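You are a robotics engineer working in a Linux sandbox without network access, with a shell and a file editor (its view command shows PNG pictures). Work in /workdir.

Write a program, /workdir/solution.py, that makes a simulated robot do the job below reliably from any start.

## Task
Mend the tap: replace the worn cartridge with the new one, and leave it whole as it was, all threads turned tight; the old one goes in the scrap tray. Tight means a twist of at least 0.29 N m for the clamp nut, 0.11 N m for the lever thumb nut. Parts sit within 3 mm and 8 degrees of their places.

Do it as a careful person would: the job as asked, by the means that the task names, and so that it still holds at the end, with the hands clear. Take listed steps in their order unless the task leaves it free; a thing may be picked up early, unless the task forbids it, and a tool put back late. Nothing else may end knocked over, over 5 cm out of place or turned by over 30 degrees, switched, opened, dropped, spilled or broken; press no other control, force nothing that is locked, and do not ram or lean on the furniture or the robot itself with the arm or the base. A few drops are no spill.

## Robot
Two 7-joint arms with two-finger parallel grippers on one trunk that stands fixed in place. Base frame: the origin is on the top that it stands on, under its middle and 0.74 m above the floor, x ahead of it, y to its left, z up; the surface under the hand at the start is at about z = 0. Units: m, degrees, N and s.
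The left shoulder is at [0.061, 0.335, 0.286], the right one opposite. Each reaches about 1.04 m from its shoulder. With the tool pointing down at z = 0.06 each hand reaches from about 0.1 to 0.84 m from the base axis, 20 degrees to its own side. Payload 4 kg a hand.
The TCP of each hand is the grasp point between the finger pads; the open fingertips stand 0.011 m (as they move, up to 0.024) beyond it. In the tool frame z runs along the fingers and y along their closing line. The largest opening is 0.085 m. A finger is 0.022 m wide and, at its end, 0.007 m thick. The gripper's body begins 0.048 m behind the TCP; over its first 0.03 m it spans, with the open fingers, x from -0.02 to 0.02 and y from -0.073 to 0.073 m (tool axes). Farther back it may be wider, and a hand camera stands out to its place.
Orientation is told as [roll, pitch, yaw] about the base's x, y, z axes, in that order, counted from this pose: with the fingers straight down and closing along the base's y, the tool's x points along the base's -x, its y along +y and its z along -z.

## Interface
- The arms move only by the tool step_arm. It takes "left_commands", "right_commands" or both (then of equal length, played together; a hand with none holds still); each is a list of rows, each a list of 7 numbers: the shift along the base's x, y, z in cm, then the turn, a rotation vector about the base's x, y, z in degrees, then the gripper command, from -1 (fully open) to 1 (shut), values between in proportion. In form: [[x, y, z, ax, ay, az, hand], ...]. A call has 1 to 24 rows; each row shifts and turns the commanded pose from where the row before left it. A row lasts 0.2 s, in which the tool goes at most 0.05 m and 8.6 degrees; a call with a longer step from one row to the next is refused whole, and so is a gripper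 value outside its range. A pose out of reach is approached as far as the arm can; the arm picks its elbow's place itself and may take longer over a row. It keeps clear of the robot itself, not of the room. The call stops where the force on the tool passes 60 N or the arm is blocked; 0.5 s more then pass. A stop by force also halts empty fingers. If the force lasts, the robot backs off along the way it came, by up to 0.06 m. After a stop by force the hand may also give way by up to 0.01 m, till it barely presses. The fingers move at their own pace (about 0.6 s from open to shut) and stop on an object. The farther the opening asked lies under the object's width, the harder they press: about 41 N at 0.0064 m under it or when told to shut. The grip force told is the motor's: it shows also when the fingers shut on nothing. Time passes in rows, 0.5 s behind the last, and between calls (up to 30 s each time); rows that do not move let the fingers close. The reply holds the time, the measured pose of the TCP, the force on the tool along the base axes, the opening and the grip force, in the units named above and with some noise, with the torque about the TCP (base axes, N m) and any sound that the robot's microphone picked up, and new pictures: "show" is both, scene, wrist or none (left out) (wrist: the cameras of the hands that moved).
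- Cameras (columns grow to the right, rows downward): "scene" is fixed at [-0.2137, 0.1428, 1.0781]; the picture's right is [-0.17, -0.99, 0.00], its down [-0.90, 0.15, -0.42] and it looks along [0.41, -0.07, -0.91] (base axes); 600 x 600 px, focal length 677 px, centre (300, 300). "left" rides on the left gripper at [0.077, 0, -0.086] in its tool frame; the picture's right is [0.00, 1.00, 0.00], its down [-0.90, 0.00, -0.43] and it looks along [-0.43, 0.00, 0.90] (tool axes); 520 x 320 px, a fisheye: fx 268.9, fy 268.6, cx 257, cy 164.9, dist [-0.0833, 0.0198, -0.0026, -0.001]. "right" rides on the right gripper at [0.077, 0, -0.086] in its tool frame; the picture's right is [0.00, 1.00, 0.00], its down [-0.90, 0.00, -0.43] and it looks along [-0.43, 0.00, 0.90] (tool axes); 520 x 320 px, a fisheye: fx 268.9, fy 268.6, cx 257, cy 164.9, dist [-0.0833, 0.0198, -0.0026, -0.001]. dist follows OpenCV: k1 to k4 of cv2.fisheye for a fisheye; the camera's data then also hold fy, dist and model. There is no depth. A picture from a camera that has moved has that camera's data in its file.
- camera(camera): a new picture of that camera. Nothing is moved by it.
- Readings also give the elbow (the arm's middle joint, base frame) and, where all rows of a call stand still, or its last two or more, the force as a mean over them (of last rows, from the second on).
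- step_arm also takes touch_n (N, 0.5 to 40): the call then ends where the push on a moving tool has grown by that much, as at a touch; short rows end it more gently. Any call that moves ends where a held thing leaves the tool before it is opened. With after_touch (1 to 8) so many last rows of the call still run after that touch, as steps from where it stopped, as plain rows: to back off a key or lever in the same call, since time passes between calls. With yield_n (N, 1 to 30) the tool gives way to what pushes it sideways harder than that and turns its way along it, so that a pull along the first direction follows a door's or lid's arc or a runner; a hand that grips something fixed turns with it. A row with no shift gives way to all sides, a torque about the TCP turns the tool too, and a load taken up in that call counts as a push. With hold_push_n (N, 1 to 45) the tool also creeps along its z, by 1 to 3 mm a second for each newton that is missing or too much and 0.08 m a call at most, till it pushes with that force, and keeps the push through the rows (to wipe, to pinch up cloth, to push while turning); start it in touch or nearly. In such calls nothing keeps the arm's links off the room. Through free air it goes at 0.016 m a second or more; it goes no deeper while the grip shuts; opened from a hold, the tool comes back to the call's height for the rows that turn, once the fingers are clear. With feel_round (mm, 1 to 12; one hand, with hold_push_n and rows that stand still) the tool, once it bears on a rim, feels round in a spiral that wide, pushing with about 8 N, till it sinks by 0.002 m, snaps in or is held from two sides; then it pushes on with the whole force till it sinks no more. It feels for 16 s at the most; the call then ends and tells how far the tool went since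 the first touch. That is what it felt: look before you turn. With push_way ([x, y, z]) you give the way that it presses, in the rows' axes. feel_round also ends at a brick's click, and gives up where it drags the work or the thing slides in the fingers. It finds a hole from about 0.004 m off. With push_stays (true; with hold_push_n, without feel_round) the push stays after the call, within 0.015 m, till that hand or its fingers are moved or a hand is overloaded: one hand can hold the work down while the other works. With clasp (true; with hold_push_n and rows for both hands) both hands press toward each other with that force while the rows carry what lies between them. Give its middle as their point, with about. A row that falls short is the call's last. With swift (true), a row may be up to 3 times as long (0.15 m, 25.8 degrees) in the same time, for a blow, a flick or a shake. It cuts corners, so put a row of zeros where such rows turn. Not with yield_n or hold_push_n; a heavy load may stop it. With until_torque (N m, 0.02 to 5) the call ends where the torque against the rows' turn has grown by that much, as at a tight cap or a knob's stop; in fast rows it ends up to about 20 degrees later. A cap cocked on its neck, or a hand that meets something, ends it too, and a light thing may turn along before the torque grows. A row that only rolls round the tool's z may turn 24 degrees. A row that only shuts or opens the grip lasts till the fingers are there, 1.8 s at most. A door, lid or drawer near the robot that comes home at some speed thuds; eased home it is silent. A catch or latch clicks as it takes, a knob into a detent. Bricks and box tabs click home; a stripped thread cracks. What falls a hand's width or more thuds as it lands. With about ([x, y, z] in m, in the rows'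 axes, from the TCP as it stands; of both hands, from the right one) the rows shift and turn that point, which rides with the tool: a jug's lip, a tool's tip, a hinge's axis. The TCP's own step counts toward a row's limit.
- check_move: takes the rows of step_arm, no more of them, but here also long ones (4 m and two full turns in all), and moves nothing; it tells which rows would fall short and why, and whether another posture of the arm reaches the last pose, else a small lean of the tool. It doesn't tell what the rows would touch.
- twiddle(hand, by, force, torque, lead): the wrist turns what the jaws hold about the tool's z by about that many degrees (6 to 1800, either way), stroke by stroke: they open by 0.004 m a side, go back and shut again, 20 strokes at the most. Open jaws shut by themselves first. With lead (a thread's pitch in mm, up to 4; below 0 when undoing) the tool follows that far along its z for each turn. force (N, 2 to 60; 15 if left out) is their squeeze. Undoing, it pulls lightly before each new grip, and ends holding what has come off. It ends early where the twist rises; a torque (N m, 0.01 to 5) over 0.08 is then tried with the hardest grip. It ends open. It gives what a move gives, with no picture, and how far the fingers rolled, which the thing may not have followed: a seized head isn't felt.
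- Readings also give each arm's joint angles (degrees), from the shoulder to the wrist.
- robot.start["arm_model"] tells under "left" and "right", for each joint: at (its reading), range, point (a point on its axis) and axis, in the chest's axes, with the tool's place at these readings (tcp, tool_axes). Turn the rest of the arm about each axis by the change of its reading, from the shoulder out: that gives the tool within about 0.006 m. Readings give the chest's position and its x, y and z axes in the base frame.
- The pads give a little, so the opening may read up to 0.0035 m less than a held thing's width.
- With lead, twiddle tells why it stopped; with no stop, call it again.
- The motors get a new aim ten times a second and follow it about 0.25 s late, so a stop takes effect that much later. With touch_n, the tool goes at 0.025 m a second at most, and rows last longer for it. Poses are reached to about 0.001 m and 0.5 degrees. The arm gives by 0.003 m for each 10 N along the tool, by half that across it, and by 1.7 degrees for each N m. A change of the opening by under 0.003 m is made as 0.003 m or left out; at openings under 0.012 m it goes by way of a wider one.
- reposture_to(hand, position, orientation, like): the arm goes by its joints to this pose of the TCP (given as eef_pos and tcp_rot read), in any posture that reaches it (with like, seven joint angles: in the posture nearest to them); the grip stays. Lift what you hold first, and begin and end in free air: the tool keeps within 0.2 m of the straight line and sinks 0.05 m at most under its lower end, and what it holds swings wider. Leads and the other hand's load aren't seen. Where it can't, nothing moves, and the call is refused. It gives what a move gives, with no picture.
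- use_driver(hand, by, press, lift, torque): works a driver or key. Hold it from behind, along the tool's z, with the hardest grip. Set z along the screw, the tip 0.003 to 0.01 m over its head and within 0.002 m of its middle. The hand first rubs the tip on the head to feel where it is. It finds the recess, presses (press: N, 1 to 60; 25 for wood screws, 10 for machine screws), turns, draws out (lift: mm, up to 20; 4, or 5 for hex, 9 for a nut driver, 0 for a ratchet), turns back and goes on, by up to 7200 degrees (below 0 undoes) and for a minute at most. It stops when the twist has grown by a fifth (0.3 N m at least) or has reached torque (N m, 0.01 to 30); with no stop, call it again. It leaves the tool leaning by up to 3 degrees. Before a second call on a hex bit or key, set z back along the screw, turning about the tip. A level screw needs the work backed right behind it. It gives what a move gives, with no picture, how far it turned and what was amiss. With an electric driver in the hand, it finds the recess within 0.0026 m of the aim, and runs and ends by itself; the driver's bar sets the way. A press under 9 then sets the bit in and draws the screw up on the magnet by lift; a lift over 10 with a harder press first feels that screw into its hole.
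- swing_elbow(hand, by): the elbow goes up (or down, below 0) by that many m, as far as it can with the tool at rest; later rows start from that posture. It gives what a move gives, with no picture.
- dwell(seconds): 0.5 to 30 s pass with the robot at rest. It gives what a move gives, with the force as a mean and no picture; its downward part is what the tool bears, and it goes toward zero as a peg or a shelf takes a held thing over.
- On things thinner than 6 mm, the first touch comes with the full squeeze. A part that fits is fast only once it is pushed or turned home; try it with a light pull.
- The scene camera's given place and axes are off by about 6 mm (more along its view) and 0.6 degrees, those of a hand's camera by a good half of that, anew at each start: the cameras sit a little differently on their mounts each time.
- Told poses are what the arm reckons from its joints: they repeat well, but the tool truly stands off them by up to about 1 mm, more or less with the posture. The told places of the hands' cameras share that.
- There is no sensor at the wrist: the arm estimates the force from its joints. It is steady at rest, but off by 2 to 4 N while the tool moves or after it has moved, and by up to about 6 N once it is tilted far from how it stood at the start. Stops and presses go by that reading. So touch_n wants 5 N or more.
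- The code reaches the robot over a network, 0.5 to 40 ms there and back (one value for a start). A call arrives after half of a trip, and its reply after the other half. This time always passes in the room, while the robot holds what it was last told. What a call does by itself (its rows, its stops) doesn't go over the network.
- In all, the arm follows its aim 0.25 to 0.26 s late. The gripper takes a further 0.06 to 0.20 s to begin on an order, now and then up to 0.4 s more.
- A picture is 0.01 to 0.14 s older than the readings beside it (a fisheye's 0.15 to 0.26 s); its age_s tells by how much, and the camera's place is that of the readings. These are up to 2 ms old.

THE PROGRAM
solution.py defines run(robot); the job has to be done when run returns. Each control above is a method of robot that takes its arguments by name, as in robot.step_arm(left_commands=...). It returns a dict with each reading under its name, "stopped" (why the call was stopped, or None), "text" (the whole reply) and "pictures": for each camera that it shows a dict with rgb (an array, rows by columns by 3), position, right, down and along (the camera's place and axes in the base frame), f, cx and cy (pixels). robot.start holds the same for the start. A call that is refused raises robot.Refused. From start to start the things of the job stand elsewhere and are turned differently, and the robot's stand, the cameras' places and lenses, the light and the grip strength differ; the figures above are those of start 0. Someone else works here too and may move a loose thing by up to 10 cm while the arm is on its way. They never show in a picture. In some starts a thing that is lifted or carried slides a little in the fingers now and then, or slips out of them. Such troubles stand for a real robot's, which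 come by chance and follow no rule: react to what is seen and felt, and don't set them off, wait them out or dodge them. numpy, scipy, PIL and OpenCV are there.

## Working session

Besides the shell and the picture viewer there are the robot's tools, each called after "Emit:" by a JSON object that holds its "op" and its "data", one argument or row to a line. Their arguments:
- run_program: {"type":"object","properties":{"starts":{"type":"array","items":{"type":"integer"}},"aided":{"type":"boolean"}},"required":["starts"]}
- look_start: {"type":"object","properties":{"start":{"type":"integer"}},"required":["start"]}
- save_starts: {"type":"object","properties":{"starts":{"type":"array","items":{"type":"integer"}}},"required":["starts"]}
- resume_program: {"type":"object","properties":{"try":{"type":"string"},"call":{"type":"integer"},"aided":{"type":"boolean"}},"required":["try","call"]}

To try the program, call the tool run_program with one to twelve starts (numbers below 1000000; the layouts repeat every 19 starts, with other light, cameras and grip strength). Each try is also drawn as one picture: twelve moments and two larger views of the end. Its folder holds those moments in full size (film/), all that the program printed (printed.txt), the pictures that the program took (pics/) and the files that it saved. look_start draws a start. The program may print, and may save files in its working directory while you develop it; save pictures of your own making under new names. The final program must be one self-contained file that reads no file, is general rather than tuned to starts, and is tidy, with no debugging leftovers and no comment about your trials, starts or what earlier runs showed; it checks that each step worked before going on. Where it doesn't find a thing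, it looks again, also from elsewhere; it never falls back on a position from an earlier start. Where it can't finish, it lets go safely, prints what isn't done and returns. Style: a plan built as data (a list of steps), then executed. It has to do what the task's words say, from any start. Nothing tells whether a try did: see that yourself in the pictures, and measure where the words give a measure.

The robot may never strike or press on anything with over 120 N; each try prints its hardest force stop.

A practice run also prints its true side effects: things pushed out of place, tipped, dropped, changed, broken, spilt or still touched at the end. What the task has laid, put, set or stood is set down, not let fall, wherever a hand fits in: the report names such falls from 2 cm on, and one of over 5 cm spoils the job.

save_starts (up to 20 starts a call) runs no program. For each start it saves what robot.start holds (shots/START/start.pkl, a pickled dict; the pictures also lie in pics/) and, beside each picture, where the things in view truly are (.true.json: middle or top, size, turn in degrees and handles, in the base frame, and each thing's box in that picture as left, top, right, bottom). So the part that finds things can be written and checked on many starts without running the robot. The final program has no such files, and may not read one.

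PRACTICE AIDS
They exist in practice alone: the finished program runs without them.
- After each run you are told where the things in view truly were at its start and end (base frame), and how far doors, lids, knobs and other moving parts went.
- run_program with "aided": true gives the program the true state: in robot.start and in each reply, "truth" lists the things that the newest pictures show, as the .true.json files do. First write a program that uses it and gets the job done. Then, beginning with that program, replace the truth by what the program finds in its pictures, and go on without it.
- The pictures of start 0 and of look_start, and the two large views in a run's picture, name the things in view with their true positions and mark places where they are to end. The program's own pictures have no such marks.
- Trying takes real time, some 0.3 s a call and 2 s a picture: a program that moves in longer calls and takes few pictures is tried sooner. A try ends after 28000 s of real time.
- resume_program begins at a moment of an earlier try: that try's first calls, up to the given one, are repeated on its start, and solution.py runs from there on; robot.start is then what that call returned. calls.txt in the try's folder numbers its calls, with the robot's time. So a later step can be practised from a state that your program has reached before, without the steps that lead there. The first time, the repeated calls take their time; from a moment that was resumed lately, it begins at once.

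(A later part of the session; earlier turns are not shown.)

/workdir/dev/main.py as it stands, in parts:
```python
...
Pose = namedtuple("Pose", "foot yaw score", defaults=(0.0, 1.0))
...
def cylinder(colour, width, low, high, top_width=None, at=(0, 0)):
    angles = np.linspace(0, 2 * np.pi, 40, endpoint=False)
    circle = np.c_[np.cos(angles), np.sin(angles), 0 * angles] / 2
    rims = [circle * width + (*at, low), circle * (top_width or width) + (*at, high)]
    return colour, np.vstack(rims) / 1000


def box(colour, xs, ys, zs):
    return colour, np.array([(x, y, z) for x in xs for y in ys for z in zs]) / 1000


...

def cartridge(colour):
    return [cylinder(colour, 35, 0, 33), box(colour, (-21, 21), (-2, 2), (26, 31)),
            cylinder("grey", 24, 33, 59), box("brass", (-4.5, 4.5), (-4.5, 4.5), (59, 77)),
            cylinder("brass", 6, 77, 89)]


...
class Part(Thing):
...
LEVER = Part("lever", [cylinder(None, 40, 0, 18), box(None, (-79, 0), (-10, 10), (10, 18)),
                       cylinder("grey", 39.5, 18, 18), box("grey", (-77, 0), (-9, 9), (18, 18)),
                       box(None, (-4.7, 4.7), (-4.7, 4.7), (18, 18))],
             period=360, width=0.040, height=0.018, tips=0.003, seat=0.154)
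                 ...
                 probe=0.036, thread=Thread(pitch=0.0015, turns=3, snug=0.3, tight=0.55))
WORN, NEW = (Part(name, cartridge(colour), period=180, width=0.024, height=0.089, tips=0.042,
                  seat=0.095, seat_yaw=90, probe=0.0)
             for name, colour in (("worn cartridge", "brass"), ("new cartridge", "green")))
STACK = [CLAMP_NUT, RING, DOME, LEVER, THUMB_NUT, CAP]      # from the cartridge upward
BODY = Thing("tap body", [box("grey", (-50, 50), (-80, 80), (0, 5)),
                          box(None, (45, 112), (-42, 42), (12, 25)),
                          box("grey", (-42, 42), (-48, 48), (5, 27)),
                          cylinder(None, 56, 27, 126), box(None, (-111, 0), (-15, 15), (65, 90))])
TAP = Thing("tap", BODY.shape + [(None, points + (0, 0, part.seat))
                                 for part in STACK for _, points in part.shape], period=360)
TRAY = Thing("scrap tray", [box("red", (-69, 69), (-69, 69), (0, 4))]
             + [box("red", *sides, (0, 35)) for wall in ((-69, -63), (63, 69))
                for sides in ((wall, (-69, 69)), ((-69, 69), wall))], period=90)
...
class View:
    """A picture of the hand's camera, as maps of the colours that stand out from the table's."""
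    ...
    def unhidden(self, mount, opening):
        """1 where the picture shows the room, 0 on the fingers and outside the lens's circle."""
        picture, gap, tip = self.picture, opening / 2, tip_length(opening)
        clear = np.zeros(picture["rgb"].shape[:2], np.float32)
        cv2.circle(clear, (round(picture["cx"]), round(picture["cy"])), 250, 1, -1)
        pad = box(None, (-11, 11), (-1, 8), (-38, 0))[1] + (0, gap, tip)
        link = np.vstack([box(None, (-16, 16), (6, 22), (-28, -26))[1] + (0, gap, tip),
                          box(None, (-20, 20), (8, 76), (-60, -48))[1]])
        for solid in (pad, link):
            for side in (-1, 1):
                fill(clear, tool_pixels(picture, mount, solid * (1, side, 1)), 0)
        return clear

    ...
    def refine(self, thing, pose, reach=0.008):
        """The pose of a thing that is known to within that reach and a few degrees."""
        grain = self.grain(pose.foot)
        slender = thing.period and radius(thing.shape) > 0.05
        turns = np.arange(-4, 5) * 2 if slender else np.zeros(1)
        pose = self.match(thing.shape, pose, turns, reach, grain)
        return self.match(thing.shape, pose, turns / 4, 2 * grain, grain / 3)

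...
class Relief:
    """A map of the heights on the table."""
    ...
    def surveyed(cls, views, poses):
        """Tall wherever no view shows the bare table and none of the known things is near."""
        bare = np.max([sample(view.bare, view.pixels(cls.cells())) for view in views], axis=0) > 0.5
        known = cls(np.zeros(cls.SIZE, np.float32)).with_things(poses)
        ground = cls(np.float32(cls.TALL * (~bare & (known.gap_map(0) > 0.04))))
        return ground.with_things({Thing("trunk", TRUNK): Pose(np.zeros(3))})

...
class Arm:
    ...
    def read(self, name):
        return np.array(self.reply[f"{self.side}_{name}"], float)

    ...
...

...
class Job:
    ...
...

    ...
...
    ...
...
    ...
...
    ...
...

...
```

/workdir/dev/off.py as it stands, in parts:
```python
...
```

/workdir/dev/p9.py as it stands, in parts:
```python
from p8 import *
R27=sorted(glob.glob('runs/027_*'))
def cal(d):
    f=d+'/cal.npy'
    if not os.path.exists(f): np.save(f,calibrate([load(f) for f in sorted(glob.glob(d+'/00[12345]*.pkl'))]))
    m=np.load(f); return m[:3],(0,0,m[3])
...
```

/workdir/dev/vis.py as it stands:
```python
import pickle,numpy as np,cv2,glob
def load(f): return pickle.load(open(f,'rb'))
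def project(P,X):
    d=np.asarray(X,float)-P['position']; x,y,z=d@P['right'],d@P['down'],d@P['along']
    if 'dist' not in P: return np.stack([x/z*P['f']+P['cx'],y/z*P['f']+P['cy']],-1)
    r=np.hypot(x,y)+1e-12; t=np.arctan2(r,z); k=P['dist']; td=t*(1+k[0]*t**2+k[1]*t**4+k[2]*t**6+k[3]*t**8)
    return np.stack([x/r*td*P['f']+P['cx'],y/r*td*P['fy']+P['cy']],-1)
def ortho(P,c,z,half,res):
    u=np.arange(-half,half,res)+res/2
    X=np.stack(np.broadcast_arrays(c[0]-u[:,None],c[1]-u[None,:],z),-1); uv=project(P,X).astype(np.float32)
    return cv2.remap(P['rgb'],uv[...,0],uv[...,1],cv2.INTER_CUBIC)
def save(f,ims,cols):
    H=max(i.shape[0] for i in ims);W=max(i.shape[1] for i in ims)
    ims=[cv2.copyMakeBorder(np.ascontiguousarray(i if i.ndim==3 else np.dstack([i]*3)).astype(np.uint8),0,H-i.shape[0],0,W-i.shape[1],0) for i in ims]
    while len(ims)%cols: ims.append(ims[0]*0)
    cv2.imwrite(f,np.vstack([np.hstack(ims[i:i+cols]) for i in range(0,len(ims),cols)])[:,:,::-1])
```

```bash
            stop = self.play([(0, 0, -100 * drop / count, 0, 0, 0)] * count, touch_n=6)
            self.point = at_height(self.point, self.height if stop else start - drop)
            if stop and start - self.height < 0.001:
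                break
        return self.height

    def open(self, opening):
        self.holding, self.opening = False, min(opening, FULL_OPENING)
        self.play(np.zeros((1, 6)))

    def grip(self, width):
        """Shuts the fingers on a thing of that width."""
        self.open(0)
        if abs(self.read("opening") - width) > 0.004 or self.read("grasp_force") < 15:
            self.open(width + 0.02)
            raise Setback("the fingers did not close on the part")
        self.holding = True

    def raise_elbow(self):
        """Brings the elbow back over the arm's line if it has swung out toward the wall."""
        aside = (turn(-easy_yaw(self.point)) @ (self.read("elbow") - SHOULDER))[1]
        if aside > 0.06:
            self.call("swing_elbow", hand=self.side, by=0.25)
            self.resync()

    def shoot(self):
        """Takes a picture once the arm has settled."""
        self.rest(3, show="wrist")
        return Shot(self.reply["pictures"][self.side], self.point,
                    tool_axes(self.yaw, self.lean, self.roll), self.read("opening"))


# ---------------------------------------------------------------- the job

TRIES = 5
TRAVEL = 0.25                   # the TCP's height between places
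STROKE = (-265, -75)            # the yaws between which the wrist turns a nut
WORK_YAW = -90
SEATED = 0.0025                 # how far above its place a part may read and still be home
LEFT_REST = (0.25, 0.68, 0.40)
LOOKOUTS = [((0.33, 0.0, 0.42), -90), ((0.36, -0.2, 0.40), -180), ((0.30, 0.15, 0.42), -180),
            ((0.26, 0.18, 0.36), -265), ((0.22, 0.08, 0.38), -130), ((0.42, -0.1, 0.36), -265)]


class Job:
    def __init__(self, robot):
        self.robot = robot
        self.arm = None
        self.mount = None
        self.ground = Relief(np.zeros(Relief.SIZE, np.float32))
        self.poses = {}         # where each thing was last seen or put
        self.mounted = {WORN, *STACK}
        self.held = None
        self.held_yaw = 0       # the hand's yaw less that of the held part

    # Finding things

    def look(self):
        return View(self.arm.shoot(), self.mount)

    def relief(self, without=None):
        return self.ground.with_things({thing: pose for thing, pose in self.poses.items()
                                        if thing is not without})

    def scan(self, view, thing, centre=(0.3, 0.05, 0), reach=0.4):
        """Searches a view for a thing, leaving out the places that other things take up."""
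        relief = self.relief(without=thing)
        pose = view.scan(thing, centre, reach, lambda feet: relief.gap(feet, 0.005) > 0.005)
        floor = relief.look_up(relief.heights, pose.foot)
        if pose.score and 0 < floor < 0.01:
            pose = view.refine(thing, pose._replace(foot=at_height(pose.foot, floor)))
        return pose

    def search(self, thing, views=()):
        """Finds a thing in the views at hand, or else from one lookout after the other."""
        pose = best_of([self.scan(view, thing) for view in views])
        for point, yaw in reversed(LOOKOUTS):
            if pose.score > GOOD_MATCH:
                break
            self.go_to_lookout(point, yaw)
            pose = self.scan(self.look(), thing)
        if pose.score <= GOOD_MATCH:
            raise Setback(f"the {thing.name} is not to be seen")
        self.note(thing, pose)

    def note(self, thing, pose):
        """Keeps a new pose; a round part is taken to have kept its heading."""
        if not thing.period and thing in self.poses:
            pose = pose._replace(yaw=self.poses[thing].yaw)
        self.poses[thing] = pose

    def locate(self, part):
        """Looks for a loose part from above its last place, then further afield."""
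        hand = self.choose_hand(part)
        if hand:
            self.travel(grip_point(part, self.poses[part].foot, *hand), *hand)
            pose = self.scan(self.look(), part, self.poses[part].foot, 0.1)
            if pose.score > GOOD_MATCH:
                return self.note(part, pose)
        try:
            self.search(part)
        except Setback:
            self.put_on_tap(part)       # the one place left is the tap; gripping it there will tell
            raise

    def read_lugs(self, part):
        """Measures a cartridge's heading from straight above. Tells whether that could be done."""
        pose, relief, opening = self.poses[part], self.relief(), part.width + 0.02
        options = []
        for yaw in easy_yaw(pose.foot) + np.arange(-120, 121, 10):
            for height in (0.16, 0.2):
                point = at_height(pose.foot - tool_axes(yaw) @ self.mount[:3], height)
                margin = min(relief.clearance(point, yaw, 0, opening),
                             reach_margin(at_height(point, TRAVEL), yaw, 0), 0.025)
                options.append((margin - abs(yaw - self.arm.yaw) / 1e5 - height / 50, yaw, *point))
        margin, yaw, *point = max(options)
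        if margin < 0.005:
            return False
        self.travel(point, yaw)
        self.arm.move(point)
        view = self.look()
        pose = view.match(part.shape, pose, np.arange(0, 180, 3), 0.005, 0.0004)
        pose = view.match(part.shape, pose, np.arange(-6, 7) / 2, 0.001, 0.00025)
        if pose.score > GOOD_MATCH:
            self.note(part, pose)
        return pose.score > GOOD_MATCH

    # Choosing places and ways

    def margin(self, relief, part, feet, yaw, lean):
        """The room for the hand, and the reach to spare, when it holds a part at these places."""
        points = grip_point(part, feet, yaw, lean)
        reach = np.minimum(reach_margin(points, yaw, lean),
                           reach_margin(at_height(points, TRAVEL), yaw, lean))
        return relief.clearance(points, yaw, lean, part.width + 0.02), reach

    def choose_hand(self, part):
        """The yaw and lean with which a loose part is best taken, or None if it is out of reach."""
        pose, relief = self.poses[part], self.relief(without=part)
        easy = easy_yaw(pose.foot)
        usual = pose.yaw + (180 if part is LEVER else WORK_YAW - self.poses[BODY].yaw)
        usual = easy if part.period == 180 else nearest(usual, easy)
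        best, choice = -np.inf, None
        for lean in (0, 12, 24, 36):
            for twist in range(-270, 271, 10):
                if part is LEVER and abs(nearest(twist, 0, 180)) > 40:
                    continue
                room, reach = self.margin(relief, part, pose.foot, usual + twist, lean)
                merit = min(room, 0.015) + min(reach, 0.01) - lean / 2000 - abs(twist) / 50000
                if reach > 0.005 and merit > best:
                    best, choice = merit, (usual + twist, lean)
        return choice

    def choose_spot(self, part, yaw):
        """A free place near the tap where the held part can be put down and taken up again."""
        relief, feet = self.relief(without=part), Relief.cells()[::2, ::2]
        room, reach = self.margin(relief, part, feet, yaw, self.arm.lean)
        outline = np.vstack([corners(solid, Pose(0, yaw - self.held_yaw)) for solid in part.shape])
        space = np.min([relief.gap(feet + corner, 0) for corner in outline[::3]], axis=0)
        want = np.maximum.reduce([0.03 - room, 0.04 - space, (0.09 - reach) / 2, 0 * room])
        cost = np.linalg.norm(feet - self.poses[BODY].foot, axis=-1) + 20 * want
        cost[np.minimum.reduce([room, space, reach]) < 0.005] = np.inf
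        if np.isinf(cost.min()):
            raise Setback(f"there is no room to put the {part.name} down")
        return feet[np.unravel_index(cost.argmin(), cost.shape)]

    # Handling

    def rise(self):
        if self.arm.point[2] < TRAVEL - 0.002:
            self.arm.move_to_height(TRAVEL)

    def travel(self, point, yaw, lean=0):
        """Goes up, and across to above a point."""
        self.rise()
        if point[1] < self.arm.point[1] - 0.1:
            self.arm.raise_elbow()
        self.arm.move(at_height(point, TRAVEL), yaw, lean)

    def go_to_lookout(self, point, yaw):
        self.rise()
        self.arm.opening = FULL_OPENING
        self.arm.raise_elbow()
        self.arm.move(point, yaw, 0)

    def seat_pose(self, part, above=0):
        body = self.poses[BODY]
        return Pose(at_height(body.foot, part.seat + above), body.yaw + part.seat_yaw)

    def put_on_tap(self, part):
        self.mounted.add(part)
        self.poses[part] = self.seat_pose(part)

    def take_hold(self, part):
        self.mounted.discard(part)
        self.held, self.held_yaw = part, self.arm.yaw - self.poses[part].yaw

    def release(self, pose):
        part, self.held = self.held, None
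        self.poses[part] = pose
        self.arm.open(part.width + 0.015)

    def pick(self, part):
        """Closes in on a loose part, watching it, and grips it. Tells whether it stayed put."""
        arm, hand = self.arm, self.choose_hand(part)
        if not hand:
            raise Setback(f"the {part.name} is out of reach")
        arm.opening = part.width + 0.02
        point = grip_point(part, self.poses[part].foot, *hand)
        self.travel(point, *hand)
        clear = part.height - part.tips + 0.006
        arm.move_to_height(point[2] + clear + 0.03)
        for above in np.linspace(clear, 0, int(clear / 0.03) + 2):
            arrived = arm.lower(point[2] + above, pace=0.004) < point[2] + above + SEATED
            pose = self.look().refine(part, self.poses[part])
            if not arrived or pose.score < GOOD_MATCH:
                return False
            self.note(part, pose)
            point = grip_point(part, pose.foot, *hand)
            arm.move(point + (0, 0, above), *hand)
        arm.grip(part.width)
        self.take_hold(part)
        return True

    def fetch(self, part):
        """Ends with the part in an upright hand and its heading known."""
        for _ in range(TRIES):
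            self.arm.opening = part.width + 0.02
            self.locate(part)
            heading_known = part is not NEW or self.read_lugs(part)
            if self.pick(part):
                if heading_known and abs(self.arm.lean) < 3:
                    return
                self.park()
        raise Setback(f"the {part.name} could not be picked up")

    def set_down(self, foot, yaw, lean):
        """Sets the held part down by feel, however it may have slid in the fingers."""
        point = grip_point(self.held, foot, yaw, lean)
        self.travel(point, yaw, lean)
        self.arm.move_to_height(point[2] + 0.04)
        self.arm.lower(point[2] - 0.008)
        self.release(Pose(foot, yaw - self.held_yaw))
        self.rise()

    def park(self):
        part, lean = self.held, self.arm.lean
        yaw = -150 if abs(lean) > 3 else -180 if part is LEVER else WORK_YAW
        self.set_down(self.choose_spot(part, yaw), yaw, lean)

    def let_go(self):
        """Frees the hand and lifts it clear; a part that it holds is put down on the table."""
        if self.held and self.arm.holding:
            self.park()
        elif self.held:
            self.release(Pose(at_height(self.arm.point, 0), self.arm.yaw - self.held_yaw))
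        elif self.arm.holding:
            self.arm.open(self.arm.read("opening") + 0.015)
        self.rise()

    # Working on the tap

    def reach_for(self, part, yaw):
        """Brings the open fingers down around a part on the tap."""
        arm, point = self.arm, grip_point(part, self.seat_pose(part).foot)
        arm.opening = part.width + 0.02
        self.travel(point, yaw)
        arm.move_to_height(point[2] + part.height - part.tips + 0.01)
        if arm.lower(point[2], pace=0.004) > point[2] + 0.008:
            raise Setback(f"the fingers do not get around the {part.name}")

    def swing_back(self, part, yaw, above):
        """Takes a new grip on a nut that stands that far above its seat."""
        self.arm.open(part.width + 0.012)
        self.arm.move(yaw=yaw, lean=0, spin=20)
        self.arm.rest(1)
        self.arm.move(grip_point(part, self.seat_pose(part, above).foot), yaw, 0)

    def comes_along(self):
        """Tries the gripped nut with a light pull."""
        arm = self.arm
        start, before = arm.point, arm.height
        arm.move(start + (0, 0, 0.004))
        if arm.height - before > 0.0025:
            return True
        arm.move(start)
        return False

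    def unscrew(self, part):
        arm, rise = self.arm, part.thread.pitch * np.ptp(STROKE) / 360
        for stroke in range(2 * part.thread.turns + 6):
            self.swing_back(part, STROKE[0], min(stroke * rise, part.stand_off))
            arm.grip(part.width)
            arm.move(arm.point + (0, 0, rise), STROKE[1], spin=20)
            if self.comes_along():
                return
        raise Setback(f"the {part.name} does not come off its thread")

    def lift_off(self, part):
        arm = self.arm
        self.reach_for(part, nearest(self.poses[BODY].yaw, -180, 180) if part is LEVER else WORK_YAW)
        if part.thread:
            self.unscrew(part)
        else:
            arm.grip(part.width)
        self.take_hold(part)
        arm.move(arm.point + (0, 0, 0.02), pace=0.004)
        self.rise()

    def wiggle(self, part):
        """Turns a keyed part to and fro under a light push until it drops in."""
        arm = self.arm
        yaw, rests = arm.yaw, arm.height
        pushed = at_height(arm.point, rests - 0.005)
        for angle in (side * size for size in range(3, 25, 3) for side in (1, -1)):
            if not arm.move(pushed, yaw + angle, spin=1.5, until_torque=0.3):
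                break
            if arm.height < rests - 0.0025:
                break
        arm.move_to_height(arm.height + 0.001)

    def feel_round(self, part):
        self.arm.rest(3, hold_push_n=8, feel_round=4)

    def insert(self, part):
        """Lowers the held part onto the tap as far as it goes without being fastened."""
        arm, seat = self.arm, self.seat_pose(part, part.stand_off)
        point = grip_point(part, seat.foot)
        yaw = nearest(seat.yaw + self.held_yaw, easy_yaw(point), part.period or 360)
        yaw = yaw if part.period else STROKE[1] if part.thread else np.clip(yaw, *STROKE)
        self.travel(point, yaw)
        arm.rest(2)
        arm.move(at_height(point, TRAVEL), yaw, 0)
        remedies = [self.feel_round, self.wiggle] * 2 if part.period else [self.feel_round] * 2
        while arm.lower(point[2] - 0.005) > point[2] + SEATED:
            if not remedies:
                raise Setback(f"the {part.name} does not go down to its place")
            remedies.pop(0)(part)

    def screw_on(self, part):
        """Starts the held nut on its thread, runs it down and tightens it."""
        arm, thread = self.arm, part.thread
        arm.move(at_height(arm.point, arm.height - 0.0015), STROKE[0], spin=15)
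        arm.move_to_height(arm.height)
        if self.comes_along():
            raise Setback(f"the {part.name} has not caught its thread")
        self.release(self.seat_pose(part))
        self.mounted.add(part)
        to_go = thread.turns - np.ptp(STROKE) / 360
        for _ in range(4 * thread.turns):
            self.swing_back(part, STROKE[1], max(to_go, 0) * thread.pitch)
            arm.grip(part.width)
            sink = np.clip(to_go, 0, 0.5) * thread.pitch
            free = arm.move(arm.point - (0, 0, sink), STROKE[0], spin=15, until_torque=thread.snug)
            to_go -= (STROKE[1] - arm.yaw) / 360
            if to_go < (-0.5 if free else 0.25):
                break
        for _ in range(3):
            self.swing_back(part, -120, 0)
            stop = arm.call("twiddle", hand=arm.side, by=360, force=60, torque=thread.tight,
                            lead=1000 * thread.pitch)
            arm.resync()
            if "rose to the torque" in stop:
                return arm.open(part.width + 0.02)
        raise Setback(f"the {part.name} does not get tight")

    def touch_top(self, part, force=None):
        """Sets the fingertips on a part, presses it if asked to, and tells how high it stands."""
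        arm = self.arm
        top = self.seat_pose(part, part.height + tip_length(part.probe)).foot
        arm.move_to_height(top[2] + 0.015)
        arm.open(part.probe)
        arm.rest(1)
        arm.move(top + (0, 0, 0.012), lean=0)
        excess = arm.lower(top[2] - 0.006) - top[2]
        if force:
            arm.rest(8, hold_push_n=force)
            arm.move_to_height(top[2] + 0.03)
            arm.rest(1)
        return excess

    def snap_home(self, part):
        for force in (40, 45, 45):
            if not self.arm.snapped:
                self.touch_top(part, force)
        if not self.arm.snapped:
            raise Setback(f"the {part.name} does not snap home")

    # The steps of the plan

    def clear_left_arm(self):
        left = Arm(self.robot, "left")
        swing = np.angle(complex(*(np.array(LEFT_REST[:2]) - SHOULDER[:2] * (1, -1)))
                         / complex(*(left.point[:2] - SHOULDER[:2] * (1, -1))), deg=True)
        twist = left.read("joint angles")[6]
        left.move(LEFT_REST, left.yaw + swing + twist - np.clip(twist, -90, 90), 0)
        self.arm = Arm(self.robot, "right")

    def survey(self):
        """Finds the tap, the tray and the new cartridge, and maps the free table."""
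        self.poses, shots = {}, []
        for point, yaw in LOOKOUTS[:3]:
            self.go_to_lookout(point, yaw)
            shots.append(self.arm.shoot())
        self.mount = find_mount([shot.picture for shot in shots])
        views = [View(shot, self.mount) for shot in shots]
        self.search(TAP, views)
        tap, fits = self.poses.pop(TAP), []
        for yaw in (STROKE[0], STROKE[0] + 90, STROKE[0] + 180):
            self.arm.move(at_height(tap.foot, 0.27), yaw, 0)
            views.append(self.look())
            fits.append(views[-1].refine(TAP, tap, reach=0.012))
        if min(fits[0].score, fits[2].score) < GOOD_MATCH:
            raise Setback("the tap does not show clearly from above")
        self.poses[BODY] = Pose((fits[0].foot + fits[2].foot) / 2, np.median([f.yaw for f in fits]))
        for part in self.mounted:
            self.poses[part] = self.seat_pose(part)
        self.search(TRAY, views)
        self.search(NEW, views)
        self.ground = Relief.surveyed(views, self.poses)

    def centre_on_stem(self):
        """Takes the tap's axis from the bared thumb nut, seen from two opposite sides."""
        seat, fits = self.seat_pose(THUMB_NUT), []
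        self.arm.opening = 0.06
        for yaw in (STROKE[0] + 180, STROKE[0]):
            self.travel(seat.foot, yaw)
            self.arm.move(grip_point(THUMB_NUT, seat.foot) + (0, 0, 0.025))
            fits.append(self.look().refine(THUMB_NUT, seat, reach=0.005))
        if min(fit.score for fit in fits) < GOOD_MATCH:
            raise Setback("the thumb nut does not show on the tap")
        axis = at_height((fits[0].foot + fits[1].foot) / 2, 0)
        self.poses[BODY] = self.poses[BODY]._replace(foot=axis)

    def take_off(self, part):
        if part in self.mounted:
            self.lift_off(part)
            self.park()
        else:
            self.locate(part)

    def scrap(self, part):
        """Stands the worn cartridge in the tray and sees that it is there."""
        if part in self.mounted:
            self.lift_off(part)
        else:
            self.fetch(part)
        for _ in range(2):
            tray, relief = self.poses[TRAY], self.relief(without=part)
            feet = np.array([tray.foot + turn(tray.yaw) @ (x * TRAY_PLAY, y * TRAY_PLAY, TRAY_FLOOR)
                             for x in (0, -0.5, 0.5, -1, 1) for y in (0, -0.5, 0.5, -1, 1)])
            yaw = easy_yaw(tray.foot) + 30
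            ease = np.minimum(np.minimum(*self.margin(relief, part, feet, yaw, 0)), 0.02)
            foot = feet[ease.argmax()]
            self.travel(foot, yaw)
            seen = self.scan(self.look(), TRAY, tray.foot, 0.1)
            if seen.score > GOOD_MATCH:
                self.note(TRAY, seen)
                if np.linalg.norm(seen.foot - tray.foot) < 0.006:
                    break
        else:
            raise Setback("the tray is not where it was")
        self.set_down(foot, yaw, 0)
        if self.look().refine(part, self.poses[part], reach=0.02).score < GOOD_MATCH:
            raise Setback(f"the {part.name} does not stand in the tray")

    def fit(self, part):
        """Puts a part on the tap, fastens it and feels that it is home."""
        if part in self.mounted:
            self.take_off(part)
        self.fetch(part)
        self.arm.snapped = False
        self.insert(part)
        if part.thread:
            self.screw_on(part)
        else:
            self.release(self.seat_pose(part))
            self.mounted.add(part)
        if part.snaps:
            self.snap_home(part)
        if part.probe is not None and abs(self.touch_top(part)) > SEATED:
            raise Setback(f"the {part.name} is not at its place")
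        self.rise()

    def withdraw(self):
        self.arm.opening = FULL_OPENING
        self.arm.move_to_height(TRAVEL + 0.03)
        self.arm.move(*LOOKOUTS[0])

    def carry_out(self, step):
        for tries_left in reversed(range(TRIES)):
            try:
                return step.action(self, *step.parts)
            except Setback:
                if not tries_left:
                    raise
                self.let_go()


Step = namedtuple("Step", "title action parts", defaults=((),))

PLAN = [
    Step("move the left arm aside", Job.clear_left_arm),
    Step("find the tap, the tray and the new cartridge", Job.survey),
    Step("take off the cap", Job.take_off, (CAP,)),
    Step("centre on the stem", Job.centre_on_stem),
    *(Step(f"take off the {part.name}", Job.take_off, (part,)) for part in STACK[-2::-1]),
    Step("put the worn cartridge in the scrap tray", Job.scrap, (WORN,)),
    *(Step(f"fit the {part.name}", Job.fit, (part,)) for part in (NEW, *STACK)),
    Step("take the hand away", Job.withdraw),
]


def run(robot):
    job = Job(robot)
    for index, step in enumerate(PLAN):
        try:
            job.carry_out(step)
        except (Setback, robot.Refused) as reason:
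            print(f"Stopped: {reason}.")
            print("Not done: " + "; ".join(left.title for left in PLAN[index:]) + ".")
            try:
                job.let_go()
            except (Setback, robot.Refused) as hindrance:
                print(f"The hand could not be cleared: {hindrance}.")
            return
    print("The tap is mended and the worn cartridge is in the scrap tray.")
EOF
cat > dev/off.py <<'EOF'
import sys; sys.path.insert(0,'dev')
import numpy as np, cv2, glob, time, os
from vis import load, save
import main as M
from main import *
np.set_printoptions(precision=2,suppress=True,linewidth=200)
FULL={CAP:'lever cap',THUMB_NUT:'lever thumb nut',LEVER:'tap lever',DOME:'tap dome',RING:'heat stop ring',CLAMP_NUT:'clamp nut',WORN:'worn cartridge',NEW:'new cartridge',TRAY:'scrap tray'}
SHORT=dict(cap=CAP,thumb=THUMB_NUT,lever=LEVER,dome=DOME,ring=RING,clamp=CLAMP_NUT,worn=WORN,new=NEW)
def shot(P): return Shot(P,P['tcp'],P['R'],P['opening'])
def truth(P,part):
    t=[x for x in P['truth'] if x['name']==FULL[part] and 'centre' in x]
    if not t: return None
    t=t[0]; c=np.array([*t['centre'][:2],t['foot_top_z'][0]]); y=t['yaw']
    if part is LEVER: y+=90; c[:2]+=0.03*np.array([np.cos(np.radians(y)),np.sin(np.radians(y))])
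    return Pose(c,y)
def mount(d,pat):
    f=d+'/mount.npy'
    if not os.path.exists(f): np.save(f,find_mount([load(f) for f in sorted(glob.glob(d+'/'+pat))[:3]]))
    return np.load(f)
def overlay(v,things=(),sc=1):
    im=cv2.resize(v.picture['rgb'],None,fx=sc,fy=sc,interpolation=cv2.INTER_CUBIC).copy()
    for shape,pose in things:
        for s in shape:
            if s[0]: cv2.polylines(im,[cv2.convexHull(np.int32(((v.pixels(corners(s,pose))+0.5)*sc-0.5)*16))],True,(255,255,0),1,shift=4)
    return im
EOF
python - <<'E'
import sys; sys.path.insert(0,'dev')
from off import *
ims=[]
for d in ['runs/025_start3','runs/025_start12']:
    m=mount(d,'00[13456]*.pkl'); print(m, np.load(d+'/cal.npy'))
    for pat in ['001*','*at_clamp*','*at_thumb*','*carried_worn*']:
        P=load(sorted(glob.glob(d+'/'+pat+'.pkl'))[0]); v=View(shot(P),m)
        im=np.uint8(255*(P['rgb']/255.)**0.6); e=cv2.morphologyEx(v.clear,cv2.MORPH_GRADIENT,np.ones((2,2)))>0; im[e]=(255,255,0); ims.append(im)
save('dev/a.png',ims,4)
E
```

```text
[ 0.08 -0.   -0.09 -0.23] [ 0.08 -0.   -0.09 -0.  ]
[ 0.08 -0.   -0.08  0.19] [ 0.08 -0.   -0.08  0.  ]
```

View /workdir/dev/a.png

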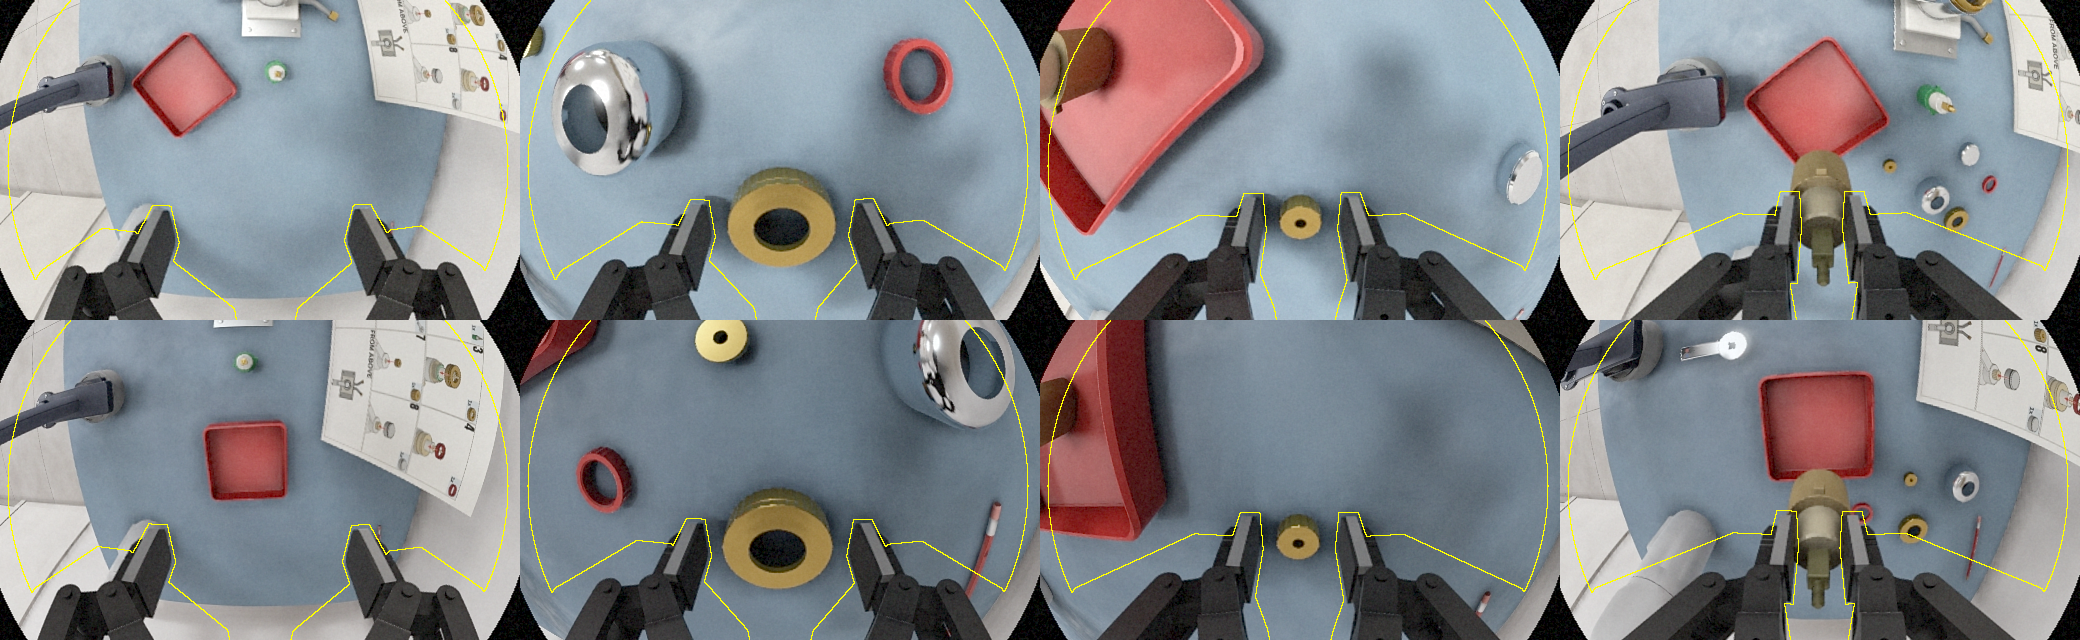

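```bash
cd /workdir && python - <<'E'
s=open('dev/main.py').read()
s=s.replace('''box(None, (-16, 16), (6, 22), (-28, -26))[1] + (0, gap, tip),
                          box(None, (-20, 20), (8, 76), (-60, -48))[1]])''','''box(None, (-12, 12), (4, 20), (-36, -32))[1] + (0, gap, tip),
                          box(None, (-19, 19), (10, 72), (-62, -58))[1]])''')
s=s.replace('''def cartridge(colour):
    return [cylinder(colour, 35, 0, 33), box(colour, (-21, 21), (-2, 2), (26, 31)),
            cylinder("grey", 24, 33, 59),''','''def cartridge(colour, neck):
    return [cylinder(colour, 35, 0, 33), box(colour, (-21, 21), (-2, 2), (26, 31)),
            cylinder(neck, 24, 33, 59),''')
s=s.replace('''WORN, NEW = (Part(name, cartridge(colour), period=180, width=0.024, height=0.089, tips=0.042,
                  seat=0.095, seat_yaw=90, probe=0.0)
             for name, colour in (("worn cartridge", "brass"), ("new cartridge", "green")))''','''WORN, NEW = (Part(name, shape, period=180, width=0.024, height=0.089, tips=0.042,
                  seat=0.095, seat_yaw=90, probe=0.0)
             for name, shape in (("worn cartridge", cartridge("brass", "brass")),
                                 ("new cartridge", cartridge("green", "grey"))))''')
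open('dev/main.py','w').write(s)
E
cat > dev/t1.py <<'E'
from off import *
class FakeArm: lean=0; yaw=-90
ims=[]
for d in sorted(glob.glob('runs/027_*')):
    m=mount(d,'00[12345]*.pkl'); Ps=[load(f) for f in sorted(glob.glob(d+'/*.pkl'))]; Vs=[View(shot(P),m) for P in Ps]
    T={t['name']:t for P in Ps[:5] for t in P['truth'] if 'centre' in t}; c=np.r_[T['lever cap']['centre'][:2],0]
    j=Job(None); j.arm=FakeArm(); j.mount=m; t0=time.time()
    j.search(TAP,Vs[:2]); tap=j.poses.pop(TAP); t1=time.time()
    fits=[v.refine(TAP,tap,0.012) for v in Vs[2:5]]
    j.poses[BODY]=Pose((fits[0].foot+fits[2].foot)/2,np.median([f.yaw for f in fits]))
    for p in j.mounted: j.poses[p]=j.seat_pose(p)
    j.search(TRAY,Vs[:5]); j.search(NEW,Vs[:5]); j.ground=Relief.surveyed(Vs[:5],j.poses)
    print(d[9:],f'tap {tap.score:.2f}',(tap.foot-c)[:2]*1000,tap.yaw,'fine',[round(float(f.score),2) for f in fits],(j.poses[BODY].foot-c)[:2]*1000,j.poses[BODY].yaw,*[f"{p.name[:3]} {j.poses[p].score:.2f} {(j.poses[p].foot-T[FULL[p]]['centre'])[:2]*1000}" for p in(TRAY,NEW)],f'{t1-t0:.1f} {time.time()-t1:.1f}')
    t0=time.time(); hand=j.choose_hand(NEW); t1=time.time()
    for p in STACK[::-1]:
        yaw=-180 if p is LEVER else -90; j.held_yaw=yaw-j.poses[p].yaw
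        f=j.choose_spot(p,yaw); j.poses[p]=Pose(f,0)
    print('     hand',hand,[j.choose_hand(p) for p in STACK[2:4]],j.choose_hand(NEW),f'{t1-t0:.1f} {time.time()-t1:.1f}')
    h=j.relief().heights; im=cv2.applyColorMap(np.uint8(np.sqrt(np.clip(h/0.3,0,1))*255),cv2.COLORMAP_VIRIDIS)[::-1,::-1,::-1]
    im=cv2.resize(im,None,fx=1.7,fy=1.7,interpolation=cv2.INTER_NEAREST); cv2.putText(im,d[9:],(3,14),0,0.5,(255,0,0),1); ims.append(im)
save('dev/a.png',ims,4)
E
python dev/t1.py
```

```text
start0 tap 0.63 [-1.74  1.39] 180.5 fine [0.51, 0.71, 0.5] [ 3.74 -0.44] 180.0 scr 0.84 [-1.39  0.41] new 0.58 [ 0.62 -0.26] 10.4 11.6
     hand (np.float64(-95.0030702805353), 0) [(np.float64(20.0), 0), (np.float64(-180.0), 0)] (np.float64(-95.0030702805353), 0) 0.1 0.4
start10 tap 0.76 [0.2 0.7] 0.0 fine [0.79, 0.79, 0.78] [0.2  0.25] 0.0 scr 0.82 [-0.1   0.13] new 0.67 [0.35 0.65] 9.0 11.2
     hand (np.float64(-96.02831256982051), 0) [(np.float64(-90.00000000000001), 0), (np.float64(-179.99999999999997), 0)] (np.float64(-106.02831256982051), 0) 0.1 0.4
start15 tap 0.78 [-1.71 -0.81] 179.5 fine [0.55, 0.79, 0.59] [1.43 0.08] 180.0 scr 0.84 [-1.76 -1.24] new 0.69 [-1.55 -2.21] 9.3 11.3
     hand (np.float64(-114.58380531967535), 0) [(np.float64(20.0), 0), (np.float64(-180.0), 0)] (np.float64(-114.58380531967535), 0) 0.1 0.4
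start16 tap 0.73 [ 0.45 -2.72] 180.0 fine [0.57, 0.78, 0.61] [ 2.44 -0.73] 180.0 scr 0.85 [ 3.25 -0.24] new 0.70 [ 0.98 -2.66] 10.4 12.1
     hand (np.float64(-121.28688210456508), 0) [(np.float64(-40.0), 0), (np.float64(-180.00000000000003), 0)] (np.float64(-121.28688210456508), 0) 0.1 0.4
start17 tap 0.73 [-1.08  1.99] -0.5 fine [0.73, 0.76, 0.75] [-1.3   0.62] 0.0 scr 0.81 [-0.1   3.97] new 0.68 [-1.5   1.93] 9.6 10.8
     hand (np.float64(-124.86093851536047), 0) [(np.float64(-90.0), 0), (np.float64(-220.0), 0)] (np.float64(-124.86093851536047), 0) 0.1 0.4
start18 tap 0.74 [-1.29 -0.62] 0.5 fine [0.68, 0.7, 0.77] [-1.06 -1.07] 0.5 scr 0.83 [ 1.21 -0.45] new 0.68 [-0.92 -1.24] 9.7 11.3
     hand (np.float64(-125.65379052826523), 0) [(np.float64(-90.49999999999999), 0), (np.float64(-180.0), 0)] (np.float64(-125.65379052826523), 0) 0.1 0.4
start2 tap 0.76 [-1.58  1.23] 1.0 fine [0.77, 0.74, 0.74] [0.   0.78] 0.0 scr 0.83 [0.61 0.82] new 0.74 [-0.76  0.54] 9.0 11.2
     hand (np.float64(-109.94466578824257), 0) [(np.float64(-89.99999999999999), 0), (np.float64(-180.0), 0)] (np.float64(-109.94466578824257), 0) 0.1 0.4
start24 tap 0.76 [-1.71  0.7 ] 0.0 fine [0.8, 0.78, 0.77] [-1.04  0.93] 0.0 scr 0.82 [-0.84  1.66] new 0.62 [-0.4  0.2] 8.9 10.8
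     hand (np.float64(-87.5926297459225), 0) [(np.float64(-90.00000000000001), 0), (np.float64(-180.00000000000003), 0)] (np.float64(-107.5926297459225), 0) 0.1 0.4
start33 tap 0.78 [1.44 0.64] 0.0 fine [0.79, 0.75, 0.73] [-0.8   0.64] 0.0 scr 0.82 [0.78 4.35] new 0.74 [ 0.7  -1.05] 9.4 11.9
     hand (np.float64(-124.18268395183003), 0) [(np.float64(-89.99999999999999), 0), (np.float64(-180.0), 0)] (np.float64(-124.18268395183003), 0) 0.1 0.4
start4 tap 0.71 [-1.73 -1.24] 0.0 fine [0.79, 0.75, 0.79] [-1.05 -0.12] 0.0 scr 0.83 [-1.74 -1.05] new 0.72 [-1.78  1.19] 9.0 11.2
     hand (np.float64(-106.39360983765927), 36) [(np.float64(-90.0), 0), (np.float64(-179.99999999999994), 0)] (np.float64(-96.39360983765927), 36) 0.1 0.4
start7 tap 0.78 [-2.26  0.06] 0.0 fine [0.81, 0.77, 0.81] [-0.9   0.74] 0.5 scr 0.82 [-0.22 -0.9 ] new 0.66 [-0.71  1.71] 8.9 10.8
     hand (np.float64(-107.49931674614443), 12) [(np.float64(-90.5), 0), (np.float64(-180.00000000000003), 0)] (np.float64(-107.49931674614443), 12) 0.1 0.4
start9 tap 0.57 [-2.91  0.74] -0.5 fine [0.7, 0.66, 0.67] [-0.71  0.52] 0.0 scr 0.81 [ 0.39 -0.52] new 0.67 [-0.58 -1.49] 9.1 11.3
     hand (np.float64(-101.00495327991217), 0) [(np.float64(-89.99999999999999), 0), (np.float64(-180.0), 0)] (np.float64(-101.00495327991217), 0) 0.1 0.4
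```

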